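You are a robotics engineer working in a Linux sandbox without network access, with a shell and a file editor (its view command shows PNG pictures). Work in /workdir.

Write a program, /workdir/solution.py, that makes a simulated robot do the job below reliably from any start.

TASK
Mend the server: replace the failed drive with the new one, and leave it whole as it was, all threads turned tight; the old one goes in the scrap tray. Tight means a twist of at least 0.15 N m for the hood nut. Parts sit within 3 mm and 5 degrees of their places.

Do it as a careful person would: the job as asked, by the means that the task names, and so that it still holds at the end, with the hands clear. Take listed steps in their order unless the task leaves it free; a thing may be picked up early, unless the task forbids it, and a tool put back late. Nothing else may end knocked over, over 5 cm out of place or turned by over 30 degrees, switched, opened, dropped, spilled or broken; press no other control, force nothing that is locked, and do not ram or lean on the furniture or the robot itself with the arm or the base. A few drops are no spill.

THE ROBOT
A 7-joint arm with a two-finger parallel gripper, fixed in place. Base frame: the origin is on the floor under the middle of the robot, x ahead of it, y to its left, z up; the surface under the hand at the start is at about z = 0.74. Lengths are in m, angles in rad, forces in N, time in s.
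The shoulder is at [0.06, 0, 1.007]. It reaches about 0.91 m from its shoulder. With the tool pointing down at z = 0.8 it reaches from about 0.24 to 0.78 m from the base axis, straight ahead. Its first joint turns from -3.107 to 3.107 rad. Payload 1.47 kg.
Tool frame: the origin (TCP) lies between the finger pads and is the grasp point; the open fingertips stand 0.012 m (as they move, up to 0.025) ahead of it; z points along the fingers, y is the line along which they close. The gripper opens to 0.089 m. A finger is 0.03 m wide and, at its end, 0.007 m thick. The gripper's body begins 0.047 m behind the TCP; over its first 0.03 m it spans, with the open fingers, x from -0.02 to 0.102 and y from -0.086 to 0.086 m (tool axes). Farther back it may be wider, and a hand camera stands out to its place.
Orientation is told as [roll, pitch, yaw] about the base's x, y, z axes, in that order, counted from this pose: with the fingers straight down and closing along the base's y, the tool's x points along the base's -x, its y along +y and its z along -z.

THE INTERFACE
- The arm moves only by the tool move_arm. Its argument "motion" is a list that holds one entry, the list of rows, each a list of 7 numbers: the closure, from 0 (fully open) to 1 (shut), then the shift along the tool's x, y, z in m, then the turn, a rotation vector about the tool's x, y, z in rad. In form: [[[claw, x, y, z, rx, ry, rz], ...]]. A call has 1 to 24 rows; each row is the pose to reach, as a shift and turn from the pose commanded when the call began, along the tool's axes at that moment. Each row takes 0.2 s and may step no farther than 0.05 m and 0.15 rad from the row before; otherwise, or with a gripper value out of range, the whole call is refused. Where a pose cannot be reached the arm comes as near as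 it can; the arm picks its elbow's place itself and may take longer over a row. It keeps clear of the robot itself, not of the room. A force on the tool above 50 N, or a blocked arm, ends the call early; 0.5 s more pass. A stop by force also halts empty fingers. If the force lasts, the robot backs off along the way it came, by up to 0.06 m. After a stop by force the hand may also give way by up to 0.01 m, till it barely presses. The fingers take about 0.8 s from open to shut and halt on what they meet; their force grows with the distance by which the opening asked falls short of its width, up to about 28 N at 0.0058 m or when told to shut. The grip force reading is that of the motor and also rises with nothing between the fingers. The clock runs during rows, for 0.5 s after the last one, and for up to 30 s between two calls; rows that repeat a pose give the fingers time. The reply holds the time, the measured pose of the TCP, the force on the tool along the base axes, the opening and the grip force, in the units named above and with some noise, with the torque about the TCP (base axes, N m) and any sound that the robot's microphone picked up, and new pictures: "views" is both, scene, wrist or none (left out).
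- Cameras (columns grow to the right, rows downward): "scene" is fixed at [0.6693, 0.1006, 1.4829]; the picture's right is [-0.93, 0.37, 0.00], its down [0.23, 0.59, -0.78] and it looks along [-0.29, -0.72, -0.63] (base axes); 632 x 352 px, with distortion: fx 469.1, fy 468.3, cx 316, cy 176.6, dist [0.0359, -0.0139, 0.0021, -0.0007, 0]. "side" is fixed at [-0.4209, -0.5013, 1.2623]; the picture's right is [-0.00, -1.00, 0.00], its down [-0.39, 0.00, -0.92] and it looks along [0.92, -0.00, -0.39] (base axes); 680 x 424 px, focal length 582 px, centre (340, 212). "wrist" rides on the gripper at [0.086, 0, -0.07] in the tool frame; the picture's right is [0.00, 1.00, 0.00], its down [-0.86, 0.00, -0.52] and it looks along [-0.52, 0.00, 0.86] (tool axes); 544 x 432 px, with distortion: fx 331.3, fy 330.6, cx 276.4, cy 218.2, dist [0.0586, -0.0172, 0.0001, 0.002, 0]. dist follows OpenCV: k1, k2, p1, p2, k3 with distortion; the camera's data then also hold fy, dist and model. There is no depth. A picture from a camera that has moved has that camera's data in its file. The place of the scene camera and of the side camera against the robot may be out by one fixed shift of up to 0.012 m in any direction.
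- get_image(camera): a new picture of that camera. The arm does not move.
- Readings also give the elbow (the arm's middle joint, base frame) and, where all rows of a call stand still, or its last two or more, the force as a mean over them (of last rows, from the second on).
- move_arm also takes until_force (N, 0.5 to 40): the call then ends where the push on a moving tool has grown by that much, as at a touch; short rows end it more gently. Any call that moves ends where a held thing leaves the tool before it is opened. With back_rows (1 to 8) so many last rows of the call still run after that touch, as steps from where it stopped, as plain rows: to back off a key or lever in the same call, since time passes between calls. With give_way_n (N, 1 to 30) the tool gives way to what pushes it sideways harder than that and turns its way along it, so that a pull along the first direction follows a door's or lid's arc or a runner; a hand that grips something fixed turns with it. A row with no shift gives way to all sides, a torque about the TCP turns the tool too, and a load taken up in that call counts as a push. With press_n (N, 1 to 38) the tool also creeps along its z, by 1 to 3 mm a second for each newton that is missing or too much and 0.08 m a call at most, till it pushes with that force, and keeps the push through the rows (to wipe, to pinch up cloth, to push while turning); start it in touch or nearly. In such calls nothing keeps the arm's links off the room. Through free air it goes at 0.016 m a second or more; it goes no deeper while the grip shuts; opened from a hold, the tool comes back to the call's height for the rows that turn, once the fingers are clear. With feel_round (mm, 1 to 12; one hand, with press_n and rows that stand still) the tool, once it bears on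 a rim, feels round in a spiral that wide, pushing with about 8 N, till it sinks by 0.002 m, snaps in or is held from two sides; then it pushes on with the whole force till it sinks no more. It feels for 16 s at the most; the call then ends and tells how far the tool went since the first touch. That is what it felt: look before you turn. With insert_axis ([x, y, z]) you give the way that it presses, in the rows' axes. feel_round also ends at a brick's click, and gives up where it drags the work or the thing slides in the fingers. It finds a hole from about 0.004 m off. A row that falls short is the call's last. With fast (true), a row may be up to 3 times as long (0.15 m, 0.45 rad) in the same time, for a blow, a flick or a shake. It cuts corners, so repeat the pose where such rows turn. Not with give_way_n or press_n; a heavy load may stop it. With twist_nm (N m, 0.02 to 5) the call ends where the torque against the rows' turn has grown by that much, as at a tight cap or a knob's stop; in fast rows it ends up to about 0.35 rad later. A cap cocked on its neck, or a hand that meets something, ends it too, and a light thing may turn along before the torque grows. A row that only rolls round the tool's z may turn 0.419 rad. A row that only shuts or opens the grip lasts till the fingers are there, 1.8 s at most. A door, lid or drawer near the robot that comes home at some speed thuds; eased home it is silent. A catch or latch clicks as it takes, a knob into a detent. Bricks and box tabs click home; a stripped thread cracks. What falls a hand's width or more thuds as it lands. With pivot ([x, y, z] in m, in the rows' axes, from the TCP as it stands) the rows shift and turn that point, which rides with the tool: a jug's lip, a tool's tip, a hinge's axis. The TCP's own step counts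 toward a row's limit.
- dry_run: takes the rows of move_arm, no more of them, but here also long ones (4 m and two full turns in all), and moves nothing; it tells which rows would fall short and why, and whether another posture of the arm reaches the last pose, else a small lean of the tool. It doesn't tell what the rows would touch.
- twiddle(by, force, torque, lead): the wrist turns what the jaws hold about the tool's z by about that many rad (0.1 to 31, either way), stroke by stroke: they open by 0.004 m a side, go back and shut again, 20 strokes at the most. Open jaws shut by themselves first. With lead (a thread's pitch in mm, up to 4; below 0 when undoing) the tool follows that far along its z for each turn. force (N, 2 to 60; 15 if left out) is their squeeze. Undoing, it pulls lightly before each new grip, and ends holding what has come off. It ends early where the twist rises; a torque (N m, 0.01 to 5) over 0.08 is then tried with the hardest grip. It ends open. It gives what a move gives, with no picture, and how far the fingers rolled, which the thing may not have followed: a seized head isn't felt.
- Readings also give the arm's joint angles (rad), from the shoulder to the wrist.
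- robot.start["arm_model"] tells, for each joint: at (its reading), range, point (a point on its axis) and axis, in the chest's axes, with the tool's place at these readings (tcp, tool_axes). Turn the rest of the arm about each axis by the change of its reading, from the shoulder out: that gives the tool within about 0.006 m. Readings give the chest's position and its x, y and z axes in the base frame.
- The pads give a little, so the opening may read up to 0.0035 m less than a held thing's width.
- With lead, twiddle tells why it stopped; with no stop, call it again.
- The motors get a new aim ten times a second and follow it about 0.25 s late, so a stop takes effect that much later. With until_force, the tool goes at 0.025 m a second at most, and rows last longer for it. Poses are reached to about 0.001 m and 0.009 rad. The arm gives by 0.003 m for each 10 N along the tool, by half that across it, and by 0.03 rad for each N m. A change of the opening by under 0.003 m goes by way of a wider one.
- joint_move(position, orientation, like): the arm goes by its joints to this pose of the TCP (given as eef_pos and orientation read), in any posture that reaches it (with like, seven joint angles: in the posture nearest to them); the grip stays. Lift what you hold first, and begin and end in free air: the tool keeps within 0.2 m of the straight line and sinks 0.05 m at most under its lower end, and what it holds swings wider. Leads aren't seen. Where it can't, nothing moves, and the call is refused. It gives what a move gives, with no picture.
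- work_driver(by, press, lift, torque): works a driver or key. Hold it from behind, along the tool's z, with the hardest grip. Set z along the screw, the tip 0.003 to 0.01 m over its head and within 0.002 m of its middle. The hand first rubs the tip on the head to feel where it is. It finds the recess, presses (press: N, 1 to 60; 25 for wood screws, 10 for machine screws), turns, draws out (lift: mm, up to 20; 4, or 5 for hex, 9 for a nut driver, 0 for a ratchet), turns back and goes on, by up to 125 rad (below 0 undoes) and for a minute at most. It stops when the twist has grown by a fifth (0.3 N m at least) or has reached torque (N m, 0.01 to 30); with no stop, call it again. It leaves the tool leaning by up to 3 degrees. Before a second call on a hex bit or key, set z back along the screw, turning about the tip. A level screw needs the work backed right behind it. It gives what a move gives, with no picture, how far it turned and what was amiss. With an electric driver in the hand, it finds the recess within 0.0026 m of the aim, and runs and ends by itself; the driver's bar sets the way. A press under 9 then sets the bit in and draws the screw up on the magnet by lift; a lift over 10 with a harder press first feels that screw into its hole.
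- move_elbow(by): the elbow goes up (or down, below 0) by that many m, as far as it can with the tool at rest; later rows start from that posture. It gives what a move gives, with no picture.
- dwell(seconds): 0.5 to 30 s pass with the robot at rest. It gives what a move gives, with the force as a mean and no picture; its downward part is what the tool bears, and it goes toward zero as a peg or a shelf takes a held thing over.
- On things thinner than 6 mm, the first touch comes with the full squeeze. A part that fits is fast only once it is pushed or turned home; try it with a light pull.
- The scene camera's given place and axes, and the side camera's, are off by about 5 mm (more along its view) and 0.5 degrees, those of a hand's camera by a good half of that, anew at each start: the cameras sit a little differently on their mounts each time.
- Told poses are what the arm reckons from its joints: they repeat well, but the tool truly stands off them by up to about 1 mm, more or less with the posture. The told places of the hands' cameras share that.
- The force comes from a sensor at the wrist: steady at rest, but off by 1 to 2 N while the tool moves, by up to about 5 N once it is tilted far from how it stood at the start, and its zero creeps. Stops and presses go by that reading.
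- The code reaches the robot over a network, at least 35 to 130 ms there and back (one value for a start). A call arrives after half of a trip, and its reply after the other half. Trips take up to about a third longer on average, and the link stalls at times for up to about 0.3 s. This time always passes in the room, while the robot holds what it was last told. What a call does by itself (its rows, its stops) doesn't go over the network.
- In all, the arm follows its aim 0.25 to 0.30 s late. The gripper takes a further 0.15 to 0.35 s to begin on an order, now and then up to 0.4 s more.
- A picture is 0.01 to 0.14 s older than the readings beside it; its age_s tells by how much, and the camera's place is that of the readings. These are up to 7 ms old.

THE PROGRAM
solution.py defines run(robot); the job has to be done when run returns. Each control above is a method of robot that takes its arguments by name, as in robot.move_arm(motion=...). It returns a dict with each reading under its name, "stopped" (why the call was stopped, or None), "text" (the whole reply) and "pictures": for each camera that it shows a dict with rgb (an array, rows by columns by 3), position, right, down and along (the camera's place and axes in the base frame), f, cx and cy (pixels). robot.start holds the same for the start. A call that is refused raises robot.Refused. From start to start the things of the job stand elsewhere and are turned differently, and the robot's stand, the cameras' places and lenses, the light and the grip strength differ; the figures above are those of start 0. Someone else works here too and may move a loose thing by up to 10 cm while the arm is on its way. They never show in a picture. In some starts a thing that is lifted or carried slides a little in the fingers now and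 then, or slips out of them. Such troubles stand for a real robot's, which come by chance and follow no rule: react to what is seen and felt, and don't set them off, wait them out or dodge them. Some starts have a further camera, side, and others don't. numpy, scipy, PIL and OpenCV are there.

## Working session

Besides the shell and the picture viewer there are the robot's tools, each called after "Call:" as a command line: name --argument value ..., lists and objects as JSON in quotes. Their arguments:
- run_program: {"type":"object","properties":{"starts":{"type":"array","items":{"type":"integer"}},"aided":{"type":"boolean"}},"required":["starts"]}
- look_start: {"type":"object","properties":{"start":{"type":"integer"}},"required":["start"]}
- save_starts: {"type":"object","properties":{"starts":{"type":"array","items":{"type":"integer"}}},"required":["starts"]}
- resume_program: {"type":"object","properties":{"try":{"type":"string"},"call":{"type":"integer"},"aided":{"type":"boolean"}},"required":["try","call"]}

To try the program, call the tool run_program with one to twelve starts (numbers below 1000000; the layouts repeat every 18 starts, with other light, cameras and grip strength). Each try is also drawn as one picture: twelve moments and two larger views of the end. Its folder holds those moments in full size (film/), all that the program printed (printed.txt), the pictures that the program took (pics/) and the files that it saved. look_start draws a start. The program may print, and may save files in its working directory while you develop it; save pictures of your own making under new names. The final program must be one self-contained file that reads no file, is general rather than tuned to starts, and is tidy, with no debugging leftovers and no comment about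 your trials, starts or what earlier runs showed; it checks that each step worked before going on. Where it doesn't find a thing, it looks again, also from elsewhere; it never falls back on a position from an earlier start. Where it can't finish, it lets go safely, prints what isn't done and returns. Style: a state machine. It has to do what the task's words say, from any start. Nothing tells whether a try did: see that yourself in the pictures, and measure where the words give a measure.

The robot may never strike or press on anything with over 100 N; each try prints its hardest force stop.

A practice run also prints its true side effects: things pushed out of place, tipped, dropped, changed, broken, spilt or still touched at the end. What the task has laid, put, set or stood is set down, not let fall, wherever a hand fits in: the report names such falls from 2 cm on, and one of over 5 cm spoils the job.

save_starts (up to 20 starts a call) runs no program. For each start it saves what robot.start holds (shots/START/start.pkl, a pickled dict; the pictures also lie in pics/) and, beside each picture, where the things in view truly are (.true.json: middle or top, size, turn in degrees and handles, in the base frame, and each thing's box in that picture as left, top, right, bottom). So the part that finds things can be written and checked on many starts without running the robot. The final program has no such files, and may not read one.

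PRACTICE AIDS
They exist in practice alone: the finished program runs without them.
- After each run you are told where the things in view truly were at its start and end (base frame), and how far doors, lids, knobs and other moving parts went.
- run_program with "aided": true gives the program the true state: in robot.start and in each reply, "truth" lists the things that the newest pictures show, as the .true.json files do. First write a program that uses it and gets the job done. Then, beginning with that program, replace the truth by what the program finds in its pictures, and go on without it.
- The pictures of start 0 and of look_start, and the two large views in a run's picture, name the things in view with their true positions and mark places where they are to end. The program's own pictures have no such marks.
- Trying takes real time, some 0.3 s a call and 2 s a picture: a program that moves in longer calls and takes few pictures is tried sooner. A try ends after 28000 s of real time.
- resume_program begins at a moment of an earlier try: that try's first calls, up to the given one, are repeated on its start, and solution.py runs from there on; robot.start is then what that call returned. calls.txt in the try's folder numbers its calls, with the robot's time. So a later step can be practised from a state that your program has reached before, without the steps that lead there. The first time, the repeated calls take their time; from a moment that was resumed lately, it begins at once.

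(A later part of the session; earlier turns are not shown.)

```bash
cd /workdir; cat src/a_vision.py
```

```text
"""Swaps the failed drive of a server for the new one.

A thing is found by matching a model of its edges to a picture. Each model has its origin in
the middle of the thing's top, with z up. The server's frame is that of its seated hood: x runs
along it toward the nut and y from its front to its back. Lengths are in m, angles in rad.
"""
import math
from collections import Counter, namedtuple
from dataclasses import dataclass
from enum import IntEnum
from functools import cache, cached_property, partial
from itertools import islice, product

import cv2
import numpy as np
from scipy.ndimage import distance_transform_edt, gaussian_filter1d, maximum_filter, minimum_filter
from scipy.spatial.transform import Rotation

UP = np.array([0.0, 0.0, 1.0])
RED, GREEN, BLUE = np.eye(3)
GREY = np.ones(3) / 3
YAWS = [k * math.pi / 6 for k in sorted(range(-5, 7), key=abs)]
CELL = 0.005

# The robot
FINGERS_DOWN = np.diag([-1.0, 1.0, -1.0])
SHOULDER = np.array([0.06, 0.0, 1.007])
WRIST, WRIST_OFFSET = (0, 0, -0.247), 0.076  # the forearm ends that far beside the tool's axis
REACH = 0.64  # from the shoulder to the forearm's end
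FULL_OPENING = 0.089
PADS = (0, 0, 0.015)  # the point of the tool about which a held thing swings
FACING = -math.pi / 2  # the hand's yaw against the server's, with the camera on the far side
TABLE_HEIGHT = 0.74

# The parts
BOARD_THICKNESS = 0.008
SERVER_HALF = (0.082, 0.052)
SERVER_HEIGHT = 0.142
HOOD_HEIGHT = 0.042
HANDLE_X, BALANCE_X = -0.01, -0.004
STUD_X, STUD_HEIGHT = 0.06, 0.0128
NUT_RADIUS, NUT_HEIGHT, THREAD_LENGTH = 0.0126, 0.018, 0.006
KNURL_HEIGHT, BOSS_RADIUS = 0.0128, 0.008
BAYS_X = np.array([-0.06, -0.031, -0.002, 0.027])
TAB_LEVEL, DECK_LEVEL = -0.006, -0.038
DRIVE_LENGTH = 0.124
TRAY_HALF, TRAY_HEIGHT, TRAY_WALL = (0.058, 0.078), 0.028, 0.004
STAND_HEIGHT = 0.034


# ---------------------------------------------------------------- geometry

def rot(vector):
    return Rotation.from_rotvec(vector).as_matrix()


def unit(v):
    return v / np.maximum(np.linalg.norm(v, axis=-1, keepdims=True), 1e-12)


def wrap(angle):
    return (angle + math.pi) % math.tau - math.pi


def first(row):
    return row[0]


def azimuth(point):
    return math.atan2(point[1], point[0])


class Pose:
    """A place and a turn. Calling it maps points out of its frame, @ chains two poses."""

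    def __init__(self, p, R=np.eye(3)):
        self.p, self.R = np.array(p, float), np.array(R, float)

    def __call__(self, points):
        return np.asarray(points, float) @ self.R.T + self.p

    def __matmul__(self, other):
        return Pose(self(other.p), self.R @ other.R)

    def inverse(self):
        return Pose(-self.R.T @ self.p, self.R.T)

    def nudged(self, d):
        return self @ Pose(d[:3], rot(d[3:]))

    def nudge_to(self, other):
        step = self.inverse() @ other
        return np.r_[step.p, Rotation.from_matrix(step.R).as_rotvec()]

    def raised(self, height):
        return Pose(self.p + UP * height, self.R)

    def at_height(self, z):
        return self.raised(z - self.p[2])

    def upright(self):
        return at(*self.p, self.yaw)

    @property
    def yaw(self):
        return math.atan2(-self.R[0, 1], self.R[1, 1])


def at(x, y, z, yaw=0.0):
    """An upright pose."""
    return Pose((x, y, z), rot(UP * yaw))


def is_upright(pose):
    return pose.R[2, 2] > math.cos(0.01)


def hand(p, yaw, tilt=0.0):
    """A pose of the tool with the fingers down. A tilt above 0 raises the camera's side."""
    return Pose(p, rot(UP * yaw) @ rot((0, tilt, 0)) @ FINGERS_DOWN)


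def fingertip(opening):
    """How far the fingertips stand ahead of the TCP; they move on an arc."""
    return math.sqrt(0.055 ** 2 - (opening / 2 - 0.009) ** 2) - 0.03


def corner_at(corner, yaw, tilt, width):
    """The tool's pose that has the lower corner of the tilted fingertips at a point."""
    turn = hand((0, 0, 0), yaw, tilt)
    return Pose(corner - turn((-0.015 * np.sign(tilt), 0, fingertip(width))), turn.R)


def backed_off(tool, distance):
    """The tool drawn back as nearly upward as a thing between its fingers allows."""
    closing = tool.R[:, 1]
    return Pose(tool.p + distance * unit(UP - closing[2] * closing), tool.R)


def stretch(tool):
    """How far the forearm's end is from the shoulder."""
    x, y, z = tool.R.T @ (tool(WRIST) - SHOULDER)
    return math.hypot(math.hypot(x, y) - WRIST_OFFSET, z)


def forearm(tool):
    """About which way the forearm points in the tool's frame, with the elbow up."""
    arm = unit(tool(WRIST) - SHOULDER)
    dip = math.acos(min(stretch(tool) / (REACH + 0.01), 1))
    return tool.R.T @ rot(dip * unit(np.cross(UP, arm))) @ arm


def last_joint(tool):
    return -azimuth(forearm(tool))


def strain(tool):
    """How near a pose of the tool is to the arm's limits: 0 for well within, 1 for at them."""
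    return max(0, (stretch(tool) - 0.59) / 0.045,
               (0.35 - np.linalg.norm(tool(WRIST) - SHOULDER)) / 0.1,
               (abs(last_joint(tool)) - 2.3) / 0.5,
               0.9 - 2 * math.acos(forearm(tool)[2] * 0.999),
               (math.acos(-tool.R[2, 2] * 0.999) - 1) / 0.2)


def within_reach(tool):
    """The tool drawn in on its level, as far as the arm's length asks."""
    inward = unit((SHOULDER - tool(WRIST)) * (1, 1, 0))
    for _ in range(5):
        tool = Pose(tool.p + max(stretch(tool) - REACH, 0) * inward, tool.R)
    return tool


def route(start, target, spin, step):
    """Poses of the tool along a straight line, on which it turns by spin about the upright."""
    lean = Rotation.from_matrix(start.R.T @ rot(-UP * spin) @ target.R).as_rotvec()
    shift = target.p - start.p
    count = math.ceil(max(np.linalg.norm(shift) / step,
                          (abs(spin) + np.linalg.norm(lean)) / 0.145, 1))
    return [within_reach(Pose(start.p + t * shift, rot(UP * spin * t) @ start.R @ rot(lean * t)))
            for t in np.arange(1, count + 1) / count]


def grid(half_x, half_y, z=0.0, spacing=0.01):
    xs, ys = (np.linspace(-h, h, 2 * math.ceil(h / spacing) + 1) for h in (half_x, half_y))
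    return np.stack(np.broadcast_arrays(*np.meshgrid(xs, ys), z), -1)


def block(half_x, half_y, top, bottom, x=0.0, y=0.0):
    """A box as its centre and its half sizes."""
    return np.array([(x, y, (top + bottom) / 2), (half_x, half_y, abs(top - bottom) / 2)])


def walls(half, top, bottom, thickness):
    x, y = np.array(half) - thickness / 2
    return [wall for side in (-1, 1)
            for wall in (block(thickness / 2, half[1], top, bottom, x=side * x),
                         block(half[0], thickness / 2, top, bottom, y=side * y))]


def points_in(blocks):
    return np.vstack([(centre + grid(half[0], half[1], z)).reshape(-1, 3)
                      for centre, half in blocks
                      for z in np.linspace(-half[2], half[2], math.ceil(half[2] / 0.005) + 1)])


def gaps(points, blocks):
    """How far each point is outside the nearest of the blocks."""
    return np.min([(np.abs(points - centre) - half).max(-1) for centre, half in blocks], 0)


def clearance(points, obstacles):
    """How far the points stay outside all of the obstacles, each a pose and its blocks."""
    return min(gaps(pose.inverse()(points), blocks).min() for pose, blocks in obstacles)


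def hidden(eye, points, blocks):
    """Which points any of the blocks hides from the eye."""
    rays = points - eye
    rays = np.where(np.abs(rays) < 1e-9, 1e-9, rays)
    ends = np.array([[(centre + side * half - eye) / rays for centre, half in blocks]
                     for side in (-1, 1)])
    near, far = ends.min(0).max(-1), ends.max(0).min(-1)
    return ((near < far) & (near < 0.99) & (far > 0)).any(0)


# ---------------------------------------------------------------- shapes

HOOD_SHELL = block(*SERVER_HALF, 0, -HOOD_HEIGHT)
HANDLE = block(0.028, 0.007, 0.02, 0, HANDLE_X)
HOOD_BLOCKS = [block(*SERVER_HALF, 0, -0.006), HANDLE, *walls(SERVER_HALF, 0, -HOOD_HEIGHT, 0.002)]
NUT_BLOCK = block(NUT_RADIUS, NUT_RADIUS, 0, -NUT_HEIGHT)
NUT_BLOCKS = [block(0.007, 0.007, -KNURL_HEIGHT, -NUT_HEIGHT),
              *(block(x, y, 0, -KNURL_HEIGHT)
                for x, y in ((NUT_RADIUS, 0.004), (0.0093, 0.0093), (0.004, NUT_RADIUS)))]
TAB = block(0.005, 0.01665, 0, -0.02, y=0.00335)
TAB_COVER = TAB + [[0], [0.004]]
WHITE_TIP = block(0.0049, 0.0033, 0, -0.02, y=-0.0166)
CASE = block(0.0085, 0.038, -0.02, -0.12)
LABELS = block(0.0085, 0.0341, -0.025, -0.114)
DRIVE_BLOCKS = [TAB, WHITE_TIP, CASE, block(0.006, 0.03, -0.12, -DRIVE_LENGTH)]
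STAND_BLOCKS = walls((0.015, 0.045), STAND_HEIGHT - DRIVE_LENGTH, -DRIVE_LENGTH, 0.005)
TRAY_BLOCKS = [block(*TRAY_HALF, TRAY_WALL - TRAY_HEIGHT, -TRAY_HEIGHT),
               *walls(TRAY_HALF, 0, -TRAY_HEIGHT, TRAY_WALL)]
BENCH_BLOCKS = [block(0.42, 0.178, -SERVER_HEIGHT, -0.3, y=-0.02),
                block(0.7, 0.4, -SERVER_HEIGHT - BOARD_THICKNESS, -0.3)]
SERVER_BLOCKS = [*walls(SERVER_HALF, -HOOD_HEIGHT - 0.002, -SERVER_HEIGHT, 0.012),
                 block(0.021, 0.048, DECK_LEVEL, -SERVER_HEIGHT, 0.058),
                 block(0.006, 0.006, -0.004, DECK_LEVEL, STUD_X),
                 block(0.002, 0.002, STUD_HEIGHT, -0.004, STUD_X)]
LEAFLET = Pose((0, 0.175, -0.15), rot((-0.6, 0, 0)))  # it leans back behind the board
LEAFLET_BLOCK = block(0.35, 0.1, 0.33, 0, y=0.1)
OFF_THE_TABLE = block(0.7, 0.2, -0.15, -0.155, y=-0.44)


def finger_blocks(opening):
    y, z = opening / 2, fingertip(opening)
    return [part for side in (-1, 1)
            for part in (block(0.015, 0.004, z, z - 0.01, y=side * (y + 0.004)),
                         block(0.015, 0.007, z - 0.01, z - 0.022, y=side * (y + 0.007)),
                         block(0.017, 0.012, z - 0.022, z - 0.08, y=side * (y + 0.02)))]


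@cache
def hand_points(opening):
    """Points in the fingers, and points in the gripper's body, the wrist and the camera."""
    body = [block(0.02, 0.05 + 0.4 * opening, -0.047, -0.08),
            block(0.05, 0.05, -0.08, -0.25, -0.008), block(0.02, 0.016, -0.062, -0.1, 0.085)]
    points = points_in(body)
    return points_in(finger_blocks(opening)), points[gaps(points, body) > -0.001]


# ---------------------------------------------------------------- edges
# A model gives the edges that show from an eye at a point of its frame, as rows of: a point,
# the edge's direction, the side that is brighter, and the mix of colours in which it is.

NO_EDGES = np.zeros((0, 12))


def line(a, b, bright, colour):
    a, b = np.array(a, float), np.array(b, float)
    n = max(4, int(np.linalg.norm(b - a) / 0.002))
    shares = np.arange(1, n + 1)[:, None] / (n + 1)
    return np.c_[a + shares * (b - a), np.tile([*unit(b - a), *bright, *colour], (n, 1))]


def circle(centre, radius, colour):
    angles = np.linspace(0, math.tau, 48, endpoint=False)
    out = np.c_[np.cos(angles), np.sin(angles), 0 * angles]
    return np.c_[centre + radius * out, np.cross(UP, out), -out, np.tile(colour, (48, 1))]


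def face(eye, box, colour, axis=None):
    """The rim of a box's face: the one across an axis, or else the one most toward the eye."""
    centre, half = box
    k = np.abs(eye - centre).argmax() if axis is None else axis
    middle = centre + np.sign(eye - centre) * half * np.eye(3)[k]
    u, v = np.delete(np.diag(half), k, 0)
    return np.vstack([line(middle + out - along, middle + out + along, -unit(out), colour)
                      for out, along in ((u, v), (-u, v), (v, u), (-v, u))])


def outline(eye, box, colour, crease=None):
    """The outline of a box, and the creases round its top."""
    (centre, half), axes, edges = box, np.eye(3), [NO_EDGES]
    for k, i, j in ((0, 1, 2), (1, 0, 2), (2, 0, 1)):
        for si, sj in ((1, 1), (-1, 1), (1, -1), (-1, -1)):
            middle = centre + si * half[i] * axes[i] + sj * half[j] * axes[j]
            ends = middle - half[k] * axes[k], middle + half[k] * axes[k]
            sees_i, sees_j = si * (eye - middle)[i] > 0, sj * (eye - middle)[j] > 0
            if sees_i != sees_j:
                edges.append(line(*ends, -si * axes[i] - sj * axes[j], colour))
            elif sees_i and crease is not None and j == 2 and sj > 0:
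                edges.append(line(*ends, -si * axes[i], crease))
    return np.vstack(edges)


def drum(eye, radius, top, bottom, colour, crease=None):
    """The outline of an upright cylinder, and the crease round its top."""
    edges = []
    for z, side in ((top, 1), (bottom, -1)):
        rim = circle((0, 0, z), radius, colour)
        sees_wall = (rim[:, 6:9] * (eye - rim[:, :3])).sum(1) < 0
        sees_end = side * (eye[2] - z) > 0
        if sees_end and side > 0 and crease is not None:
            edges.append(circle((0, 0, z), radius, crease)[sees_wall])
        rim[:, 8] = -side
        edges.append(rim[sees_wall != sees_end])
    if math.hypot(*eye[:2]) > radius:
        for side in (-1, 1):
            out = rot(UP * (azimuth(eye) + side * math.acos(radius / math.hypot(*eye[:2]))))[:, 0]
            edges.append(line(radius * out + UP * top, radius * out + UP * bottom, -out, colour))
    return np.vstack(edges)


def finger_edges(opening):
    z, y, edges = fingertip(opening) - 0.0011, opening / 2, []
    for side in (-1, 1):
        tip = [(0.015, side * (y + dy), z) for dy in (0.003, 0.0065)]
        flank = [(0.015, side * (y + 0.0075), z - dz) for dz in (0.001, 0.013)]
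        edges += [line(*tip, (0, 0, 1), GREY), line(*flank, (0, side, 0), GREY)]
    return np.vstack(edges)


def hood_top(eye):
    return face(eye, HOOD_SHELL, BLUE, 2)


def hood(eye):
    """The rim of a face, and what tells its ends apart: the hole from above, else the handle."""
    hole, handle = circle((STUD_X, 0, 0), 0.0034, -BLUE), outline(eye, HANDLE, -RED)
    handle = handle[~hidden(eye, handle[:, :3], [HOOD_SHELL])]
    return np.vstack([face(eye, HOOD_SHELL, BLUE), hole if unit(eye)[2] > 0.6 else handle])


def nut(eye):
    def clear_of(edges, radius, top, bottom):
        rays = edges[:, :3] + np.linspace(-0.03, 0.03, 61)[:, None, None] * unit(edges[:, :3] - eye)
        inside = (np.hypot(rays[..., 0], rays[..., 1]) < radius) & (rays[..., 2] < top - 0.0002)
        return edges[~(inside & (rays[..., 2] > bottom + 0.0002)).any(0)]

    knurl, boss = (NUT_RADIUS, 0, -KNURL_HEIGHT), (BOSS_RADIUS, -KNURL_HEIGHT, -NUT_HEIGHT)
    hole = circle((0, 0, 0 if eye[2] > 0 else -NUT_HEIGHT), 0.0032, -BLUE)
    return np.vstack([clear_of(drum(eye, *knurl, BLUE - RED, RED), *boss),
                      clear_of(drum(eye, *boss, BLUE - RED), *knurl),
                      hole if abs(unit(eye)[2]) > 0.6 else NO_EDGES])


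def tab(colour, eye):
    edges = outline(eye, TAB, colour)
    return np.vstack([edges[edges[:, 1] > -0.0132], face(eye, WHITE_TIP, BLUE)])


def drive(colour, eye):
    case, knob = outline(eye, CASE, -RED, BLUE), tab(colour, eye)
    label = face(eye, LABELS, GREY, 0) if abs(unit(eye - LABELS[0])[0]) > 0.35 else NO_EDGES
    return np.vstack([case[~hidden(eye, case[:, :3], [TAB, WHITE_TIP])], label,
< truncated lines 378-628 >
...f"])])
        self.centre = np.array([picture["cx"], picture["cy"]])
        self.distortion = picture.get("dist", np.zeros(5))

    def project(self, points):
        c = self.camera.inverse()(points)
        x, y = (np.clip(c[..., i] / np.maximum(c[..., 2], 1e-3), -1.5, 1.5) for i in (0, 1))
        k1, k2, p1, p2, k3 = self.distortion
        r2 = x * x + y * y
        gain = 1 + r2 * (k1 + r2 * (k2 + r2 * k3))
        u = x * gain + 2 * p1 * x * y + p2 * (r2 + 2 * x * x)
        v = y * gain + 2 * p2 * x * y + p1 * (r2 + 2 * y * y)
        return np.stack([u, v], -1) * self.focal + self.centre

    def sample(self, pixels):
        flat = pixels.astype(np.float32).reshape(len(pixels), -1, 2)
        colours = cv2.remap(self.rgb, flat, None, cv2.INTER_LINEAR,
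                            borderMode=cv2.BORDER_REPLICATE)
        return colours.reshape(*pixels.shape[:-1], 3)

    def shows(self, points):
        """Which points lie in the picture and not behind a finger or another known screen."""
        pixels = self.project(points)
        shown = ((pixels > 4) & (pixels < np.array(self.rgb.shape[1::-1]) - 5)).all(-1)
        for pose, blocks in self.screens:
            shown &= ~hidden(pose.inverse()(self.camera.p), pose.inverse()(points), blocks)
        return shown

    def colours(self, points):
        return self.sample(self.project(points)) + 1

    def tint(self, points, more, less):
        """How much more of one colour than of another the points have, from -1 to 1."""
        colours = self.colours(points)
        return np.percentile(colours @ (more - less) / (colours @ (more + less)), 75)

    def paints(self, board, covers):
        """For each paint, a picture of where it shows: from -1 for no, by 0 for unseen, to 1."""
        shades = shade(cv2.GaussianBlur(self.rgb, (0, 0), 0.8)) - board
        shades[..., 2] = np.clip(shades[..., 2], -0.55, 0.55)
        far = np.linalg.norm([(shades - known) * (1, 1, 0.18) for known in SHADES.values()], axis=-1)
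        seen = np.pad(np.ones(np.array(far.shape[1:]) - 2), 1)
        for pose, part in covers + [(self.tool, part) for part in finger_blocks(self.opening)]:
            pixels = self.project(pose(points_in([part])))
            cv2.fillConvexPoly(seen, cv2.convexHull(pixels.astype(np.int32)), 0)
        kinds = np.array([[paint.name in name for name in SHADES] for paint in Paint])
        return np.array([seen * np.clip((far[~kind].min(0) - far[kind].min(0)) / 0.06, -1, 1)
                         for kind in kinds], np.float32)

    def look_up(self, pictures, which, points):
        columns, rows = np.moveaxis(np.round(self.project(points)).astype(int), -1, 0)
        return pictures[which, rows.clip(0, len(self.rgb) - 1),
                        columns.clip(0, self.rgb.shape[1] - 1)]

    def edges_of(self, model, pose):
        """The model's edges in this view, thinned out evenly; none if most of it is unseen."""
        edges = model(pose.inverse()(self.camera.p))
        shown = self.shows(pose(edges[:, :3]))
        edges = edges[shown & (shown.sum() > 0.3 * len(edges))]
        cells = np.round(self.project(pose(edges[:, :3])) / 3)
        return edges[np.unique(cells, axis=0, return_index=True)[1]]

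    def match(self, edges, pose, reach):
        """Looks across each edge for a step in the picture, up to reach pixels away.

        Gives a function that tells by how many pixels the edges miss these steps at a pose.
        """
        points = edges[:, :3]
        pixels = self.project(pose(points))
        along = unit(self.project(pose(points + 1e-4 * edges[:, 3:6])) - pixels)
        across = along[:, ::-1] * (1, -1)
        bright = self.project(pose(points + 1e-4 * edges[:, 6:9])) - pixels
        across *= np.sign((across * bright).sum(1))[:, None]
        steps = np.arange(-reach - 3, reach + 3.1, 0.5)
        strips = (pixels[:, None, None] + steps[:, None, None] * across[:, None, None]
                  + np.arange(-1.5, 2)[:, None] * along[:, None, None])
        profile = (self.sample(strips).mean(2) * edges[:, None, 9:]).sum(2)
        slope = 2 * gaussian_filter1d(profile, 1.6, axis=1, order=1)[:, 5:-5]
        before, here, after, steps = slope[:, :-2], slope[:, 1:-1], slope[:, 2:], steps[6:-6]
        score = here * (here >= before) * (here > after) * (1 - 0.5 * (steps / reach) ** 2)
        offsets = steps + 0.25 * (before - after) / np.minimum(before - 2 * here + after, -1e-6)
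        found = pixels + across * offsets[np.arange(len(score)), score.argmax(1)][:, None]
        good = score.max(1) > 1.5
        points, found, across = points[good], found[good], across[good]
        return lambda trial: ((self.project(trial(points)) - found) * across).sum(1)

    def search(self, model, around, radius, turn, cell):
        """The upright poses at which the model's top matches best, best first.

        They lie on the level of a pose, within a radius of it and turned by up to an angle.
        """
        edges = model(UP)
        edges = edges[edges[:, 2] > edges[:, 2].max() - 0.003]
        edges = edges[np.unique(np.round(edges[:, :2] / cell), axis=0, return_index=True)[1]]
        size = math.ceil(np.linalg.norm(edges[:, :2], axis=1).max() / cell)
        places = grid(radius + size * cell, radius + size * cell, edges[:, 2].mean(), cell)
        plan, shown = self.colours(around(places)), self.shows(around(places))
        layers = []
        for colour in np.unique(edges[:, 9:], axis=0):
            image = cv2.GaussianBlur(plan @ colour, (0, 0), 1.0)
            slopes = np.array(np.gradient(image)[::-1])
            slopes *= shown / (np.hypot(*slopes) + 3)
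            layers.append((slopes.astype(np.float32), edges[(edges[:, 9:] == colour).all(1)]))
        yaws = np.linspace(-turn, turn, 2 * math.ceil(turn * size / 2) + 1)
        scores = np.zeros((len(yaws), *shown.shape), np.float32)
        for score, yaw in zip(scores, yaws):
            for slopes, part in layers:
                turned = at(0, 0, 0, yaw)
                columns, rows, _ = np.round(turned(part[:, :3]) / cell).astype(int).T + size
                for slope, bright in zip(slopes, turned(part[:, 6:9]).T):
                    kernel = np.zeros((2 * size + 1,) * 2, np.float32)
                    np.add.at(kernel, (rows, columns), bright)
                    score += cv2.filter2D(slope, -1, kernel, borderType=cv2.BORDER_CONSTANT)
        best = scores.max(0)
        inside = np.abs(places[..., :2]).max(-1) < radius + cell
        peaks = np.argwhere((best == maximum_filter(best, size)) & (best > 0.1 * len(edges)) & inside)
        peaks = sorted(peaks, key=lambda peak: -best[tuple(peak)])[:8]
        return [around @ at(*places[r, c, :2], 0, yaws[scores[:, r, c].argmax()])
                for r, c in peaks]

    def locate(self, thing, around, radius, turn=math.pi):
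        """The thing's pose on the level of a pose and within a radius of it, or None."""
        turn = min(turn, thing.turn)
        guesses = [around] + self.search(thing.model, around, radius, turn, thing.cell)
        if turn == math.pi:
            guesses += [guess @ at(0, 0, 0, math.pi) for guess in guesses]
        return recognise(self, thing, guesses, thing.resting, radius)

    def free_places(self, part, side, wish, now):
        """Poses, best first, in which a part would rest on a side on bare board near a wish.

        Where the part is now counts as bare.
        """
        spots = grid(0.3, 0.2, 0, CELL)
        hues, shown = unit(cv2.blur(self.colours(wish(spots)), (3, 3))), self.shows(wish(spots))
        bare = np.linalg.norm(hues - np.median(hues[shown], 0), axis=-1) < 0.07
        bare |= maximum_filter(hidden(now.inverse()(self.camera.p),
                                      (now.inverse() @ wish)(spots), part.blocks), 7)
        room, found = CELL * distance_transform_edt(np.pad(bare & shown, 1))[1:-1, 1:-1], []
        for yaw in YAWS:
            rest = part.resting_at(at(0, 0, 0, yaw), side)
            cells = np.round(rest(part.points)[:, 1::-1] / CELL).astype(int)
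            cover = np.zeros(2 * np.abs(cells).max(0) + 1, np.uint8)
            cv2.fillConvexPoly(cover, cv2.convexHull((cells + np.abs(cells).max(0))[:, ::-1]
                                                     .astype(np.int32)), 1)
            margin = minimum_filter(room, footprint=cover, mode="constant")
            worth = np.minimum(margin, 0.04) - 0.1 * np.linalg.norm(spots, axis=-1)
            for _ in range(3):
                best = np.unravel_index(np.where(margin > 0.012, worth, -1).argmax(), worth.shape)
                if margin[best] > 0.012:
                    found.append((0.002 * abs(yaw) - worth[best], wish @ Pose(spots[best]) @ rest))
                    margin[np.linalg.norm(spots - spots[best], axis=-1) < 0.06] = 0
        return [pose for _, pose in sorted(found, key=first)]


def fit(views, model, guess, spread, reaches=(10, 5, 3, 2), pivot=None):
    """The model's pose near a guess, and the share of its edges that the views show there."""
    x, pivot = np.zeros(6), pivot or guess.upright()
    lever = pivot.inverse() @ guess
    for reach in reaches:
        pose = pivot.nudged(x) @ lever
        edges = [view.edges_of(model, pose) for view in views]
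        if min(map(len, edges)) < 6:
            return guess, 0.0
        parts = [view.match(seen, pose, reach) for view, seen in zip(views, edges)]

        def misses(nudge):
            return np.concatenate([part(pivot.nudged(nudge) @ lever) for part in parts])

        x = robust_solve(misses, x, spread, reach / 2)
    return pivot.nudged(x) @ lever, np.sum(np.abs(misses(x)) < 1) / sum(map(len, edges))


def recognise(view, thing, guesses, spread, radius=1.0):
    """The thing's pose that fits best near any of the guesses, or None if it isn't there.

    Of two that fit about as well, it is the one nearer to the first guess.
    """
    fits = [fit([view], thing.model, guess, spread) for guess in guesses]
    fits = [(share - 0.1 * np.linalg.norm(pose.p - guesses[0].p) / radius, pose)
            for pose, share in fits if share > 0.6 and thing.check(view, pose)]
    return max(fits, key=first)[1] if fits else None


# ---------------------------------------------------------------- finding a part that lies any way

def blurred(pictures, pixels):
    return np.array([cv2.GaussianBlur(picture, (0, 0), pixels) for picture in pictures])


def marks(views, paints, part, around, radius, heights):
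    """Where, at these heights over a pose, the views best show the paint of a part's mark."""
    paint, (_, half) = part.mark
    spacing = np.median(half) / 2
    points = around(np.stack([grid(radius, radius, z, spacing)
                              for z in np.arange(*heights, spacing)]))
    votes = np.mean([view.look_up(blurred(np.maximum(seen[[paint]], 0), 1200 * spacing), 0, points)
                     for view, seen in zip(views, paints)], 0)
    peaks = (votes == maximum_filter(votes, 7)) & (votes > 0.15)
    return points[peaks][np.argsort(-votes[peaks])]


def agreement(views, paints, skin, turns, places):
    """For many poses: how far each paint of the skin shows where it should, from -1 to 1.

    A pale face counts only as far as it faces up, to the light.
    """
    points = skin[:, :3] @ turns.transpose(0, 2, 1) + places[:, None]
    normals = skin[:, 3:6] @ turns.transpose(0, 2, 1)
    which = skin[:, 6].astype(int)
    lit = np.where(which == Paint.pale, np.clip(2 * unit(normals)[..., 2] - 0.6, 0, 1), 1)
    areas = np.array([np.maximum((normals * unit(view.camera.p - points)).sum(-1), 0) * lit
                      for view in views])
    shown = np.array([view.look_up(seen, which, points) for view, seen in zip(views, paints)])
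    groups = which[:, None] == np.unique(which)
    whole = len(views) * np.linalg.norm(skin[:, 3:6], axis=1) @ groups
    return ((areas * shown).sum(0) @ groups / (areas.sum(0) @ groups + 0.2 * whole)).mean(1)


def likely_poses(views, paints, part, mark):
    """The poses with the part's mark near a point that agree best with the paints, for each of
    its six sides up: of many turns at random, the best are varied in ever smaller steps."""
    random, (centre, half) = np.random.default_rng(0), part.mark[1]
    skin = part.skin - np.r_[centre, np.zeros(4)]
    turns = Rotation.random(3000, random).as_matrix()[:, None]
    places = mark + random.normal(size=(3000, 1, 3)) * (0.2, 0.2, 0.6) * np.median(half)
    sides = np.c_[turns[:, 0, 2], -turns[:, 0, 2]].argmax(1)
    for scale, kept in zip(0.72 ** np.arange(9), (8, 6, 4, 3, 3, 2, 2, 2, 2)):
        scores = agreement(views, [blurred(seen, 1 + 3 * scale) for seen in paints], skin,
                           turns.reshape(-1, 3, 3), places.reshape(-1, 3)).reshape(len(turns), -1)
        ranks = np.argsort(-scores.max(1))
        chosen = np.concatenate([ranks[sides[ranks] == side][:kept] for side in range(6)])
        best, sides = (chosen, scores.argmax(1)[chosen]), sides[chosen]
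        steps = random.normal(size=(2, len(chosen), 30, 3)) * scale * (np.arange(30) > 0)[:, None]
        turns = rot(0.15 * steps[0].reshape(-1, 3)).reshape(-1, 30, 3, 3) @ turns[best][:, None]
        places = places[best][:, None] + 0.25 * np.median(half) * steps[1]
    return [Pose(p, R) @ Pose(-centre) for p, R in zip(places[:, 0], turns[:, 0])]


def levelled(pose):
    """The pose with its most upright axis set exactly upright."""
    axis = pose.R[:, np.abs(pose.R[2]).argmax()]
    turn = Rotation.align_vectors(UP, axis * np.sign(axis[2]))[0]
    return Pose(pose.p, turn.as_matrix() @ pose.R)


def resting_pose(views, paints, part, mark, board, obstacles):
    """The part's pose that best fits the views and rests on something, or None."""
    centre, half = part.mark[1]

    def judged(guess, spread, reaches=(10, 5, 3, 2)):
        seeing = [view for view in views if len(view.edges_of(part.whole, guess)) >= 6]
        if len(seeing) < 2:
            return -1, guess
        pose, share = fit(seeing, part.whole, guess, spread, reaches)
        gap = clearance(pose(part.points), obstacles)
        unsupported = np.clip(max(-gap, gap - 0.002), 0, 0.01)
        return share - 30 * unsupported - 0.06 * (spread is ANY_WAY), pose

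    def best(fits):
        return max(fits, key=first)

    fits = [judged(guess, ANY_WAY) for guess in likely_poses(views, paints, part, mark)]
    for side, yaw in product(part.sides, YAWS):
        rest = part.resting_at(board @ at(0, 0, 0, yaw), side)
        shift, coarse = mark - rest(centre), round(700 * np.median(half))
        shift[2] *= shift[2] > 0.06
        fits.append(judged(Pose(rest.p + shift, rest.R), AT_ANY_LEVEL, (coarse, 10, 5, 3, 2)))
    pose = best(fits)[1]
    for twin in (pose, pose @ at(0, 0, 0, math.pi)):
        fits += [judged(twin, ANY_WAY), judged(levelled(twin), AT_ANY_LEVEL)]
    score, pose = best(fits)
    return pose if score > 0.5 else None
```

```bash
cd /workdir; sed -n 376,630p src/a_vision.py
```

```text
    label = face(eye, LABELS, GREY, 0) if abs(unit(eye - LABELS[0])[0]) > 0.35 else NO_EDGES
    return np.vstack([case[~hidden(eye, case[:, :3], [TAB, WHITE_TIP])], label,
                      knob[~hidden(eye, knob[:, :3], [CASE])]])


def open_server(eye):
    rim = face(eye, block(0.0818, 0.0523, -0.0435, -0.0435), -RED, 2)
    rim[(rim[:, 6:9] * (eye - rim[:, :3])).sum(1) < 0, 9:] = GREY
    collar = circle((STUD_X, 0, -0.004), 0.00665, GREY)
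    tips = [face(eye, WHITE_TIP + [bay.p, (0, 0, 0)], BLUE, 2) for bay in BAYS]
    return np.vstack([rim, collar, *tips])


def stud_tip(eye):
    return circle((0, 0, 0), 0.0018, GREY)


def tray(eye):
    return face(eye, block(*TRAY_HALF, 0, 0), GREEN - BLUE, 2)


# ---------------------------------------------------------------- paints
# A shade is red and blue against green, and green: all as logarithms, less those of the work
# board. A thing's skin is rows of: a point, the area round it as a normal, and its paint.

SHADES = {"board": (0, 0, 0), "table": (-0.31, 0.32, -0.27), "yellow": (0, -0.62, 0.47),
          "dark grey": (-0.12, 0.15, -0.55), "pale grey": (-0.16, 0.19, 0.55),
          "blue": (-0.5, 0.67, 0), "green": (-0.7, -0.18, -0.3), "red": (0.53, 0.14, -0.1)}
Paint = IntEnum("Paint", "dark pale grey blue green red", start=0)


def shade(colours):
    red, green, blue = np.moveaxis(np.log(colours + 8), -1, 0)
    return np.stack([red - green, blue - green, green], -1)


def box_skin(box, paint, spacing, axes=range(3)):
    (centre, half), rows = box, []
    for k in axes:
        counts = np.where(np.arange(3) == k, 1, np.ceil(2 * half / spacing)).astype(int)
        cells = (np.indices(counts).reshape(3, -1).T + 0.5) / counts * 2 - 1
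        area = 4 * np.delete(half, k).prod() / len(cells)
        for normal in (np.eye(3)[k], -np.eye(3)[k]):
            rows += [(*centre + half * (cell + normal), *area * normal, paint) for cell in cells]
    return np.array(rows)


def drive_skin(paint):
    return np.vstack([box_skin(TAB, paint, 0.009), box_skin(WHITE_TIP, Paint.pale, 0.01),
                      box_skin(LABELS, Paint.pale, 0.016, [0]),
                      box_skin(CASE, Paint.dark, 0.014, [1, 2])])


def hood_skin():
    top = box_skin(HOOD_SHELL, Paint.pale, 0.02, [2])
    return np.vstack([top[top[:, 5] > 0], box_skin(HOOD_SHELL, Paint.grey, 0.02),
                      box_skin(HANDLE, Paint.dark, 0.014)])


def has_handle(view, pose):
    handle = view.colours(pose(grid(0.015, 0.003, 0.018, 0.003) + (HANDLE_X, 0, 0)))
    return np.median(handle) < 0.75 * np.median(view.colours(pose(grid(0.07, 0.04))))


def has_nut(view, pose):
    return has_handle(view, pose) and is_blue(view, pose @ at(STUD_X, 0, NUT_HEIGHT))


def is_blue(view, pose):
    return view.tint(pose(grid(0.008, 0.008, -0.006, 0.004)), BLUE, RED) > 0.08


def is_green(view, pose):
    return view.tint(pose(grid(0.004, 0.014, 0, 0.002) + (0, 0.004, 0)), GREEN, RED) > 0.1


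def is_red(view, pose):
    return view.tint(pose(grid(0.004, 0.014, 0, 0.002) + (0, 0.004, 0)), RED, GREEN) > 0.2


def has_tabs(view, pose):
    return sum(is_green(view, pose @ bay) for bay in BAYS) >= len(BAYS) - 1


def is_yellow(view, pose):
    return view.tint(pose(grid(0.05, 0.07, -0.02)), GREEN, BLUE) > 0.2


def any_colour(view, pose):
    return True


# ---------------------------------------------------------------- the things

BAYS = [at(x, 0, TAB_LEVEL) for x in BAYS_X]
X_AXIS, Y_AXIS, _ = np.eye(3)
UPRIGHT, UPSIDE_DOWN = np.eye(3), rot(math.pi * X_AXIS)
ROCKED = rot(math.radians(155) * X_AXIS)  # the hood on its handle and one edge
X_UP, X_DOWN, Y_UP, Y_DOWN = (rot(axis * math.pi / 2)
                              for axis in (-Y_AXIS, Y_AXIS, X_AXIS, -X_AXIS))

# How far a fit may move a thing along and turn it about two level axes and the upright one.
ON_A_LEVEL = (0.005, 0.005, 0, 0, 0, 0.05)
AT_ANY_LEVEL = (0.005, 0.005, 0.005, 0, 0, 0.05)
ANY_WAY = (0.005, 0.005, 0.005, 0.05, 0.05, 0.05)
UP_AND_DOWN = (0.0003, 0.0003, 0.005, 0, 0, 0)
SLID = (0.0001, 0.0005, 0.005, 0, 0, 0)
SLID_AND_SWUNG = (0.002, 0.001, 0.005, 0.005, 0.05, 0.005)


@dataclass(eq=False)
class Grip:
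    tool: Pose                  # the tool's pose in the frame of the thing
    width: float
    slack: float = 0.004        # how far from that width the fingers may come to rest

    @property
    def opening(self):
        return min(self.width + 0.015, FULL_OPENING)


@dataclass(eq=False)
class Thing:
    name: str
    model: callable             # its edges when it stands upright
    check: callable             # tests its colours
    blocks: list = ()           # its shape
    cell: float = 0.0015        # how finely it is searched for
    turn: float = math.pi       # by how much it can turn before it looks the same
    resting: tuple = ON_A_LEVEL


@dataclass(eq=False, kw_only=True)
class Part(Thing):
    """A thing that is carried, and so may come to lie any way."""

    whole: callable             # its edges from any side
    skin: np.ndarray
    mark: tuple                 # a paint and a block by which it is spotted
    sides: tuple                # the ways it can rest, the best for setting it down first
    grips: list                 # the grips in which the job is done
    pinches: list               # other places to hold it by: a point, an axis and a width
    play: tuple = SLID_AND_SWUNG
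    spot: tuple = (0.15, -0.1)  # where on the board it is best put aside

    @cached_property
    def points(self):
        return points_in(self.blocks)

    def resting_at(self, spot, side):
        """Its pose when it rests in the middle of a spot."""
        points = self.points @ side.T
        middle = (points.min(0) + points.max(0)) / 2
        return spot @ Pose((-middle[0], -middle[1], -points[:, 2].min()), side)

    def grips_at(self, pose, pinches=None):
        """All grips from above on its pinches, with the fingertips clear of what it lies on."""
        floor, grips = pose(self.points)[:, 2].min() + 0.0015, []
        for (point, axis, width), way in product(pinches or self.pinches, (1, -1)):
            y = way * pose.R @ axis
            if abs(y[2]) > 0.7:
                continue
            x = unit(np.cross(y, UP))
            for tilt in np.radians((0, 15, -15, 30, -30, 45, 55, 62)):
                turn = np.c_[x, y, np.cross(x, y)] @ rot((0, tilt, 0)) @ FINGERS_DOWN
                tool = Pose(pose(point) - turn[:, 2] * (fingertip(width) - 0.011), turn)
                lowest = tool(hand_points(width)[0])[:, 2].min()
                if lowest > floor - 0.014:
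                    tool = backed_off(tool, max(floor - lowest, 0))
                    grips.append(Grip(pose.inverse() @ tool, width))
        return grips

    def rough_grips_at(self, pose, yaw):
        """Grips that go by the yaw of the walls round it, and leave it to turn in the fingers."""
        axes = [pose.R.T @ rot(UP * (yaw + turn)) @ X_AXIS for turn in YAWS]
        pinches = [(self.points.mean(0) + 0.008 * np.cross(pose.R[2], axis), axis,
                    min(np.ptp(self.points @ axis), FULL_OPENING)) for axis in axes]
        return [Grip(grip.tool, grip.width, 0.45 * grip.width)
                for grip in self.grips_at(pose, pinches)]


def drive_part(name, colour, check, paint, sides, grips):
    pinches = ([((0, 0, z), Y_AXIS, 0.076) for z in (-0.06, -0.045, -0.08, -0.105)]
               + [((0, 0, z), Y_AXIS, 0.04) for z in (-0.007, -0.002)]
               + [((0, y, z), X_AXIS, 0.017) for z in (-0.045, -0.075, -0.11)
                  for y in (-0.025, 0.025)]
               + [((0, y, -0.006), X_AXIS, 0.01) for y in (0, -0.012, 0.012)])
    return Part(name, partial(tab, colour), check, DRIVE_BLOCKS, whole=partial(drive, colour),
                skin=drive_skin(paint), mark=(paint, TAB), sides=sides, grips=grips,
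                pinches=pinches)


CLOSED_SERVER = Thing("server", hood_top, has_nut, cell=0.004, resting=AT_ANY_LEVEL)
OPEN_SERVER = Thing("open server", open_server, has_tabs, turn=0.6)
STUD = Thing("stud", stud_tip, any_colour, cell=0.0005, turn=0)
TRAY = Thing("scrap tray", tray, is_yellow, TRAY_BLOCKS, 0.003, math.pi / 2)
NUT = Part(
    "nut", nut, is_blue, NUT_BLOCKS, turn=0, whole=nut, play=SLID,
    skin=box_skin(NUT_BLOCK, Paint.blue, 0.009), mark=(Paint.blue, NUT_BLOCK),
    sides=(UPRIGHT, X_UP, UPSIDE_DOWN),
    grips=[Grip(hand((0, 0, 0.009), FACING + yaw), 0.025) for yaw in YAWS],
    pinches=[(rot(UP * yaw) @ (x, 0, -KNURL_HEIGHT / 2), rot(UP * yaw) @ Y_AXIS, 0.025)
             for x in (0, -0.008, 0.008) for yaw in YAWS[:6]]
    + [((0, 0, -NUT_HEIGHT / 2), UP, NUT_HEIGHT)])
HOOD = Part(
    "hood", hood, has_handle, HOOD_BLOCKS, 0.003, math.pi / 2, AT_ANY_LEVEL, whole=hood,
    skin=hood_skin(), mark=(Paint.pale, HOOD_SHELL), spot=(-0.22, -0.06),
    sides=(UPRIGHT, Y_UP, Y_DOWN, UPSIDE_DOWN, ROCKED),
    grips=[Grip(hand((BALANCE_X, 0, 0.027), yaw), 0.014) for yaw in (math.pi, 0)],
    pinches=[((HANDLE_X, 0, z), axis, width)
             for axis, width in ((Y_AXIS, 0.014), (X_AXIS, 0.056)) for z in (0.021, 0.014)]
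    + [((x, y, -0.028), X_AXIS, 0.002) for y in (0, -0.025, 0.025) for x in (-0.081, 0.081)])
OLD_DRIVE = drive_part(
    "failed drive", RED - GREEN, is_red, Paint.red, (X_UP, X_DOWN, UPRIGHT, Y_UP, Y_DOWN),
    [Grip(at(0, 0, 0, yaw) @ corner_at((-0.009, 0, -0.018), 0, -math.radians(30), 0.04), 0.04)
     for yaw in (0, math.pi)])
OLD_DRIVE.grips += [grip for side in (X_UP, X_DOWN)
                    for grip in OLD_DRIVE.grips_at(Pose((0, 0, 0), side))
                    if grip.width == 0.04 and grip.tool.R[2, 2] < -0.45]
NEW_DRIVE = drive_part(
    "new drive", GREEN - RED, is_green, Paint.green, (UPRIGHT, X_UP, X_DOWN, Y_UP, Y_DOWN),
    [Grip(corner_at((0, -0.014, -0.018), FACING, math.radians(20), 0.01), 0.01)])


# ---------------------------------------------------------------- pictures

def camera_axes(picture):
    axes = np.array([picture["right"], picture["down"], picture["along"]]).T
    return Rotation.from_matrix(axes).as_matrix()


def robust_solve(residuals, x, spread, scale):
    """Least squares that disregards outliers; spread is how far each unknown may be from 0."""
    x, spread = x.copy(), np.array(spread, float)
    free = np.flatnonzero(spread)
    prior = spread[free] ** -2
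    for _ in range(4):
        r = residuals(x)
        J = np.stack([residuals(x + 1e-6 * step) - r for step in np.eye(len(x))[free]], 1) / 1e-6
        weighted = J.T / (1 + (r / scale) ** 2) ** 2
        x[free] -= np.linalg.solve(weighted @ J + np.diag(prior), weighted @ r + prior * x[free])
    return x


class View:
    """A picture with the pose of its camera and, for the wrist, of the tool and its opening."""

    def __init__(self, picture, camera=None, tool=None, opening=None):
        self.rgb = picture["rgb"].astype(np.float32)
        self.camera = camera or Pose(picture["position"], camera_axes(picture))
        self.tool, self.opening = tool, opening
        self.screens = [(tool, finger_blocks(opening))] if tool else []
        self.focal = np.array([picture["f"], picture.get("fy", picture["f"])])
        self.centre = np.array([picture["cx"], picture["cy"]])
        self.distortion = picture.get("dist", np.zeros(5))
```

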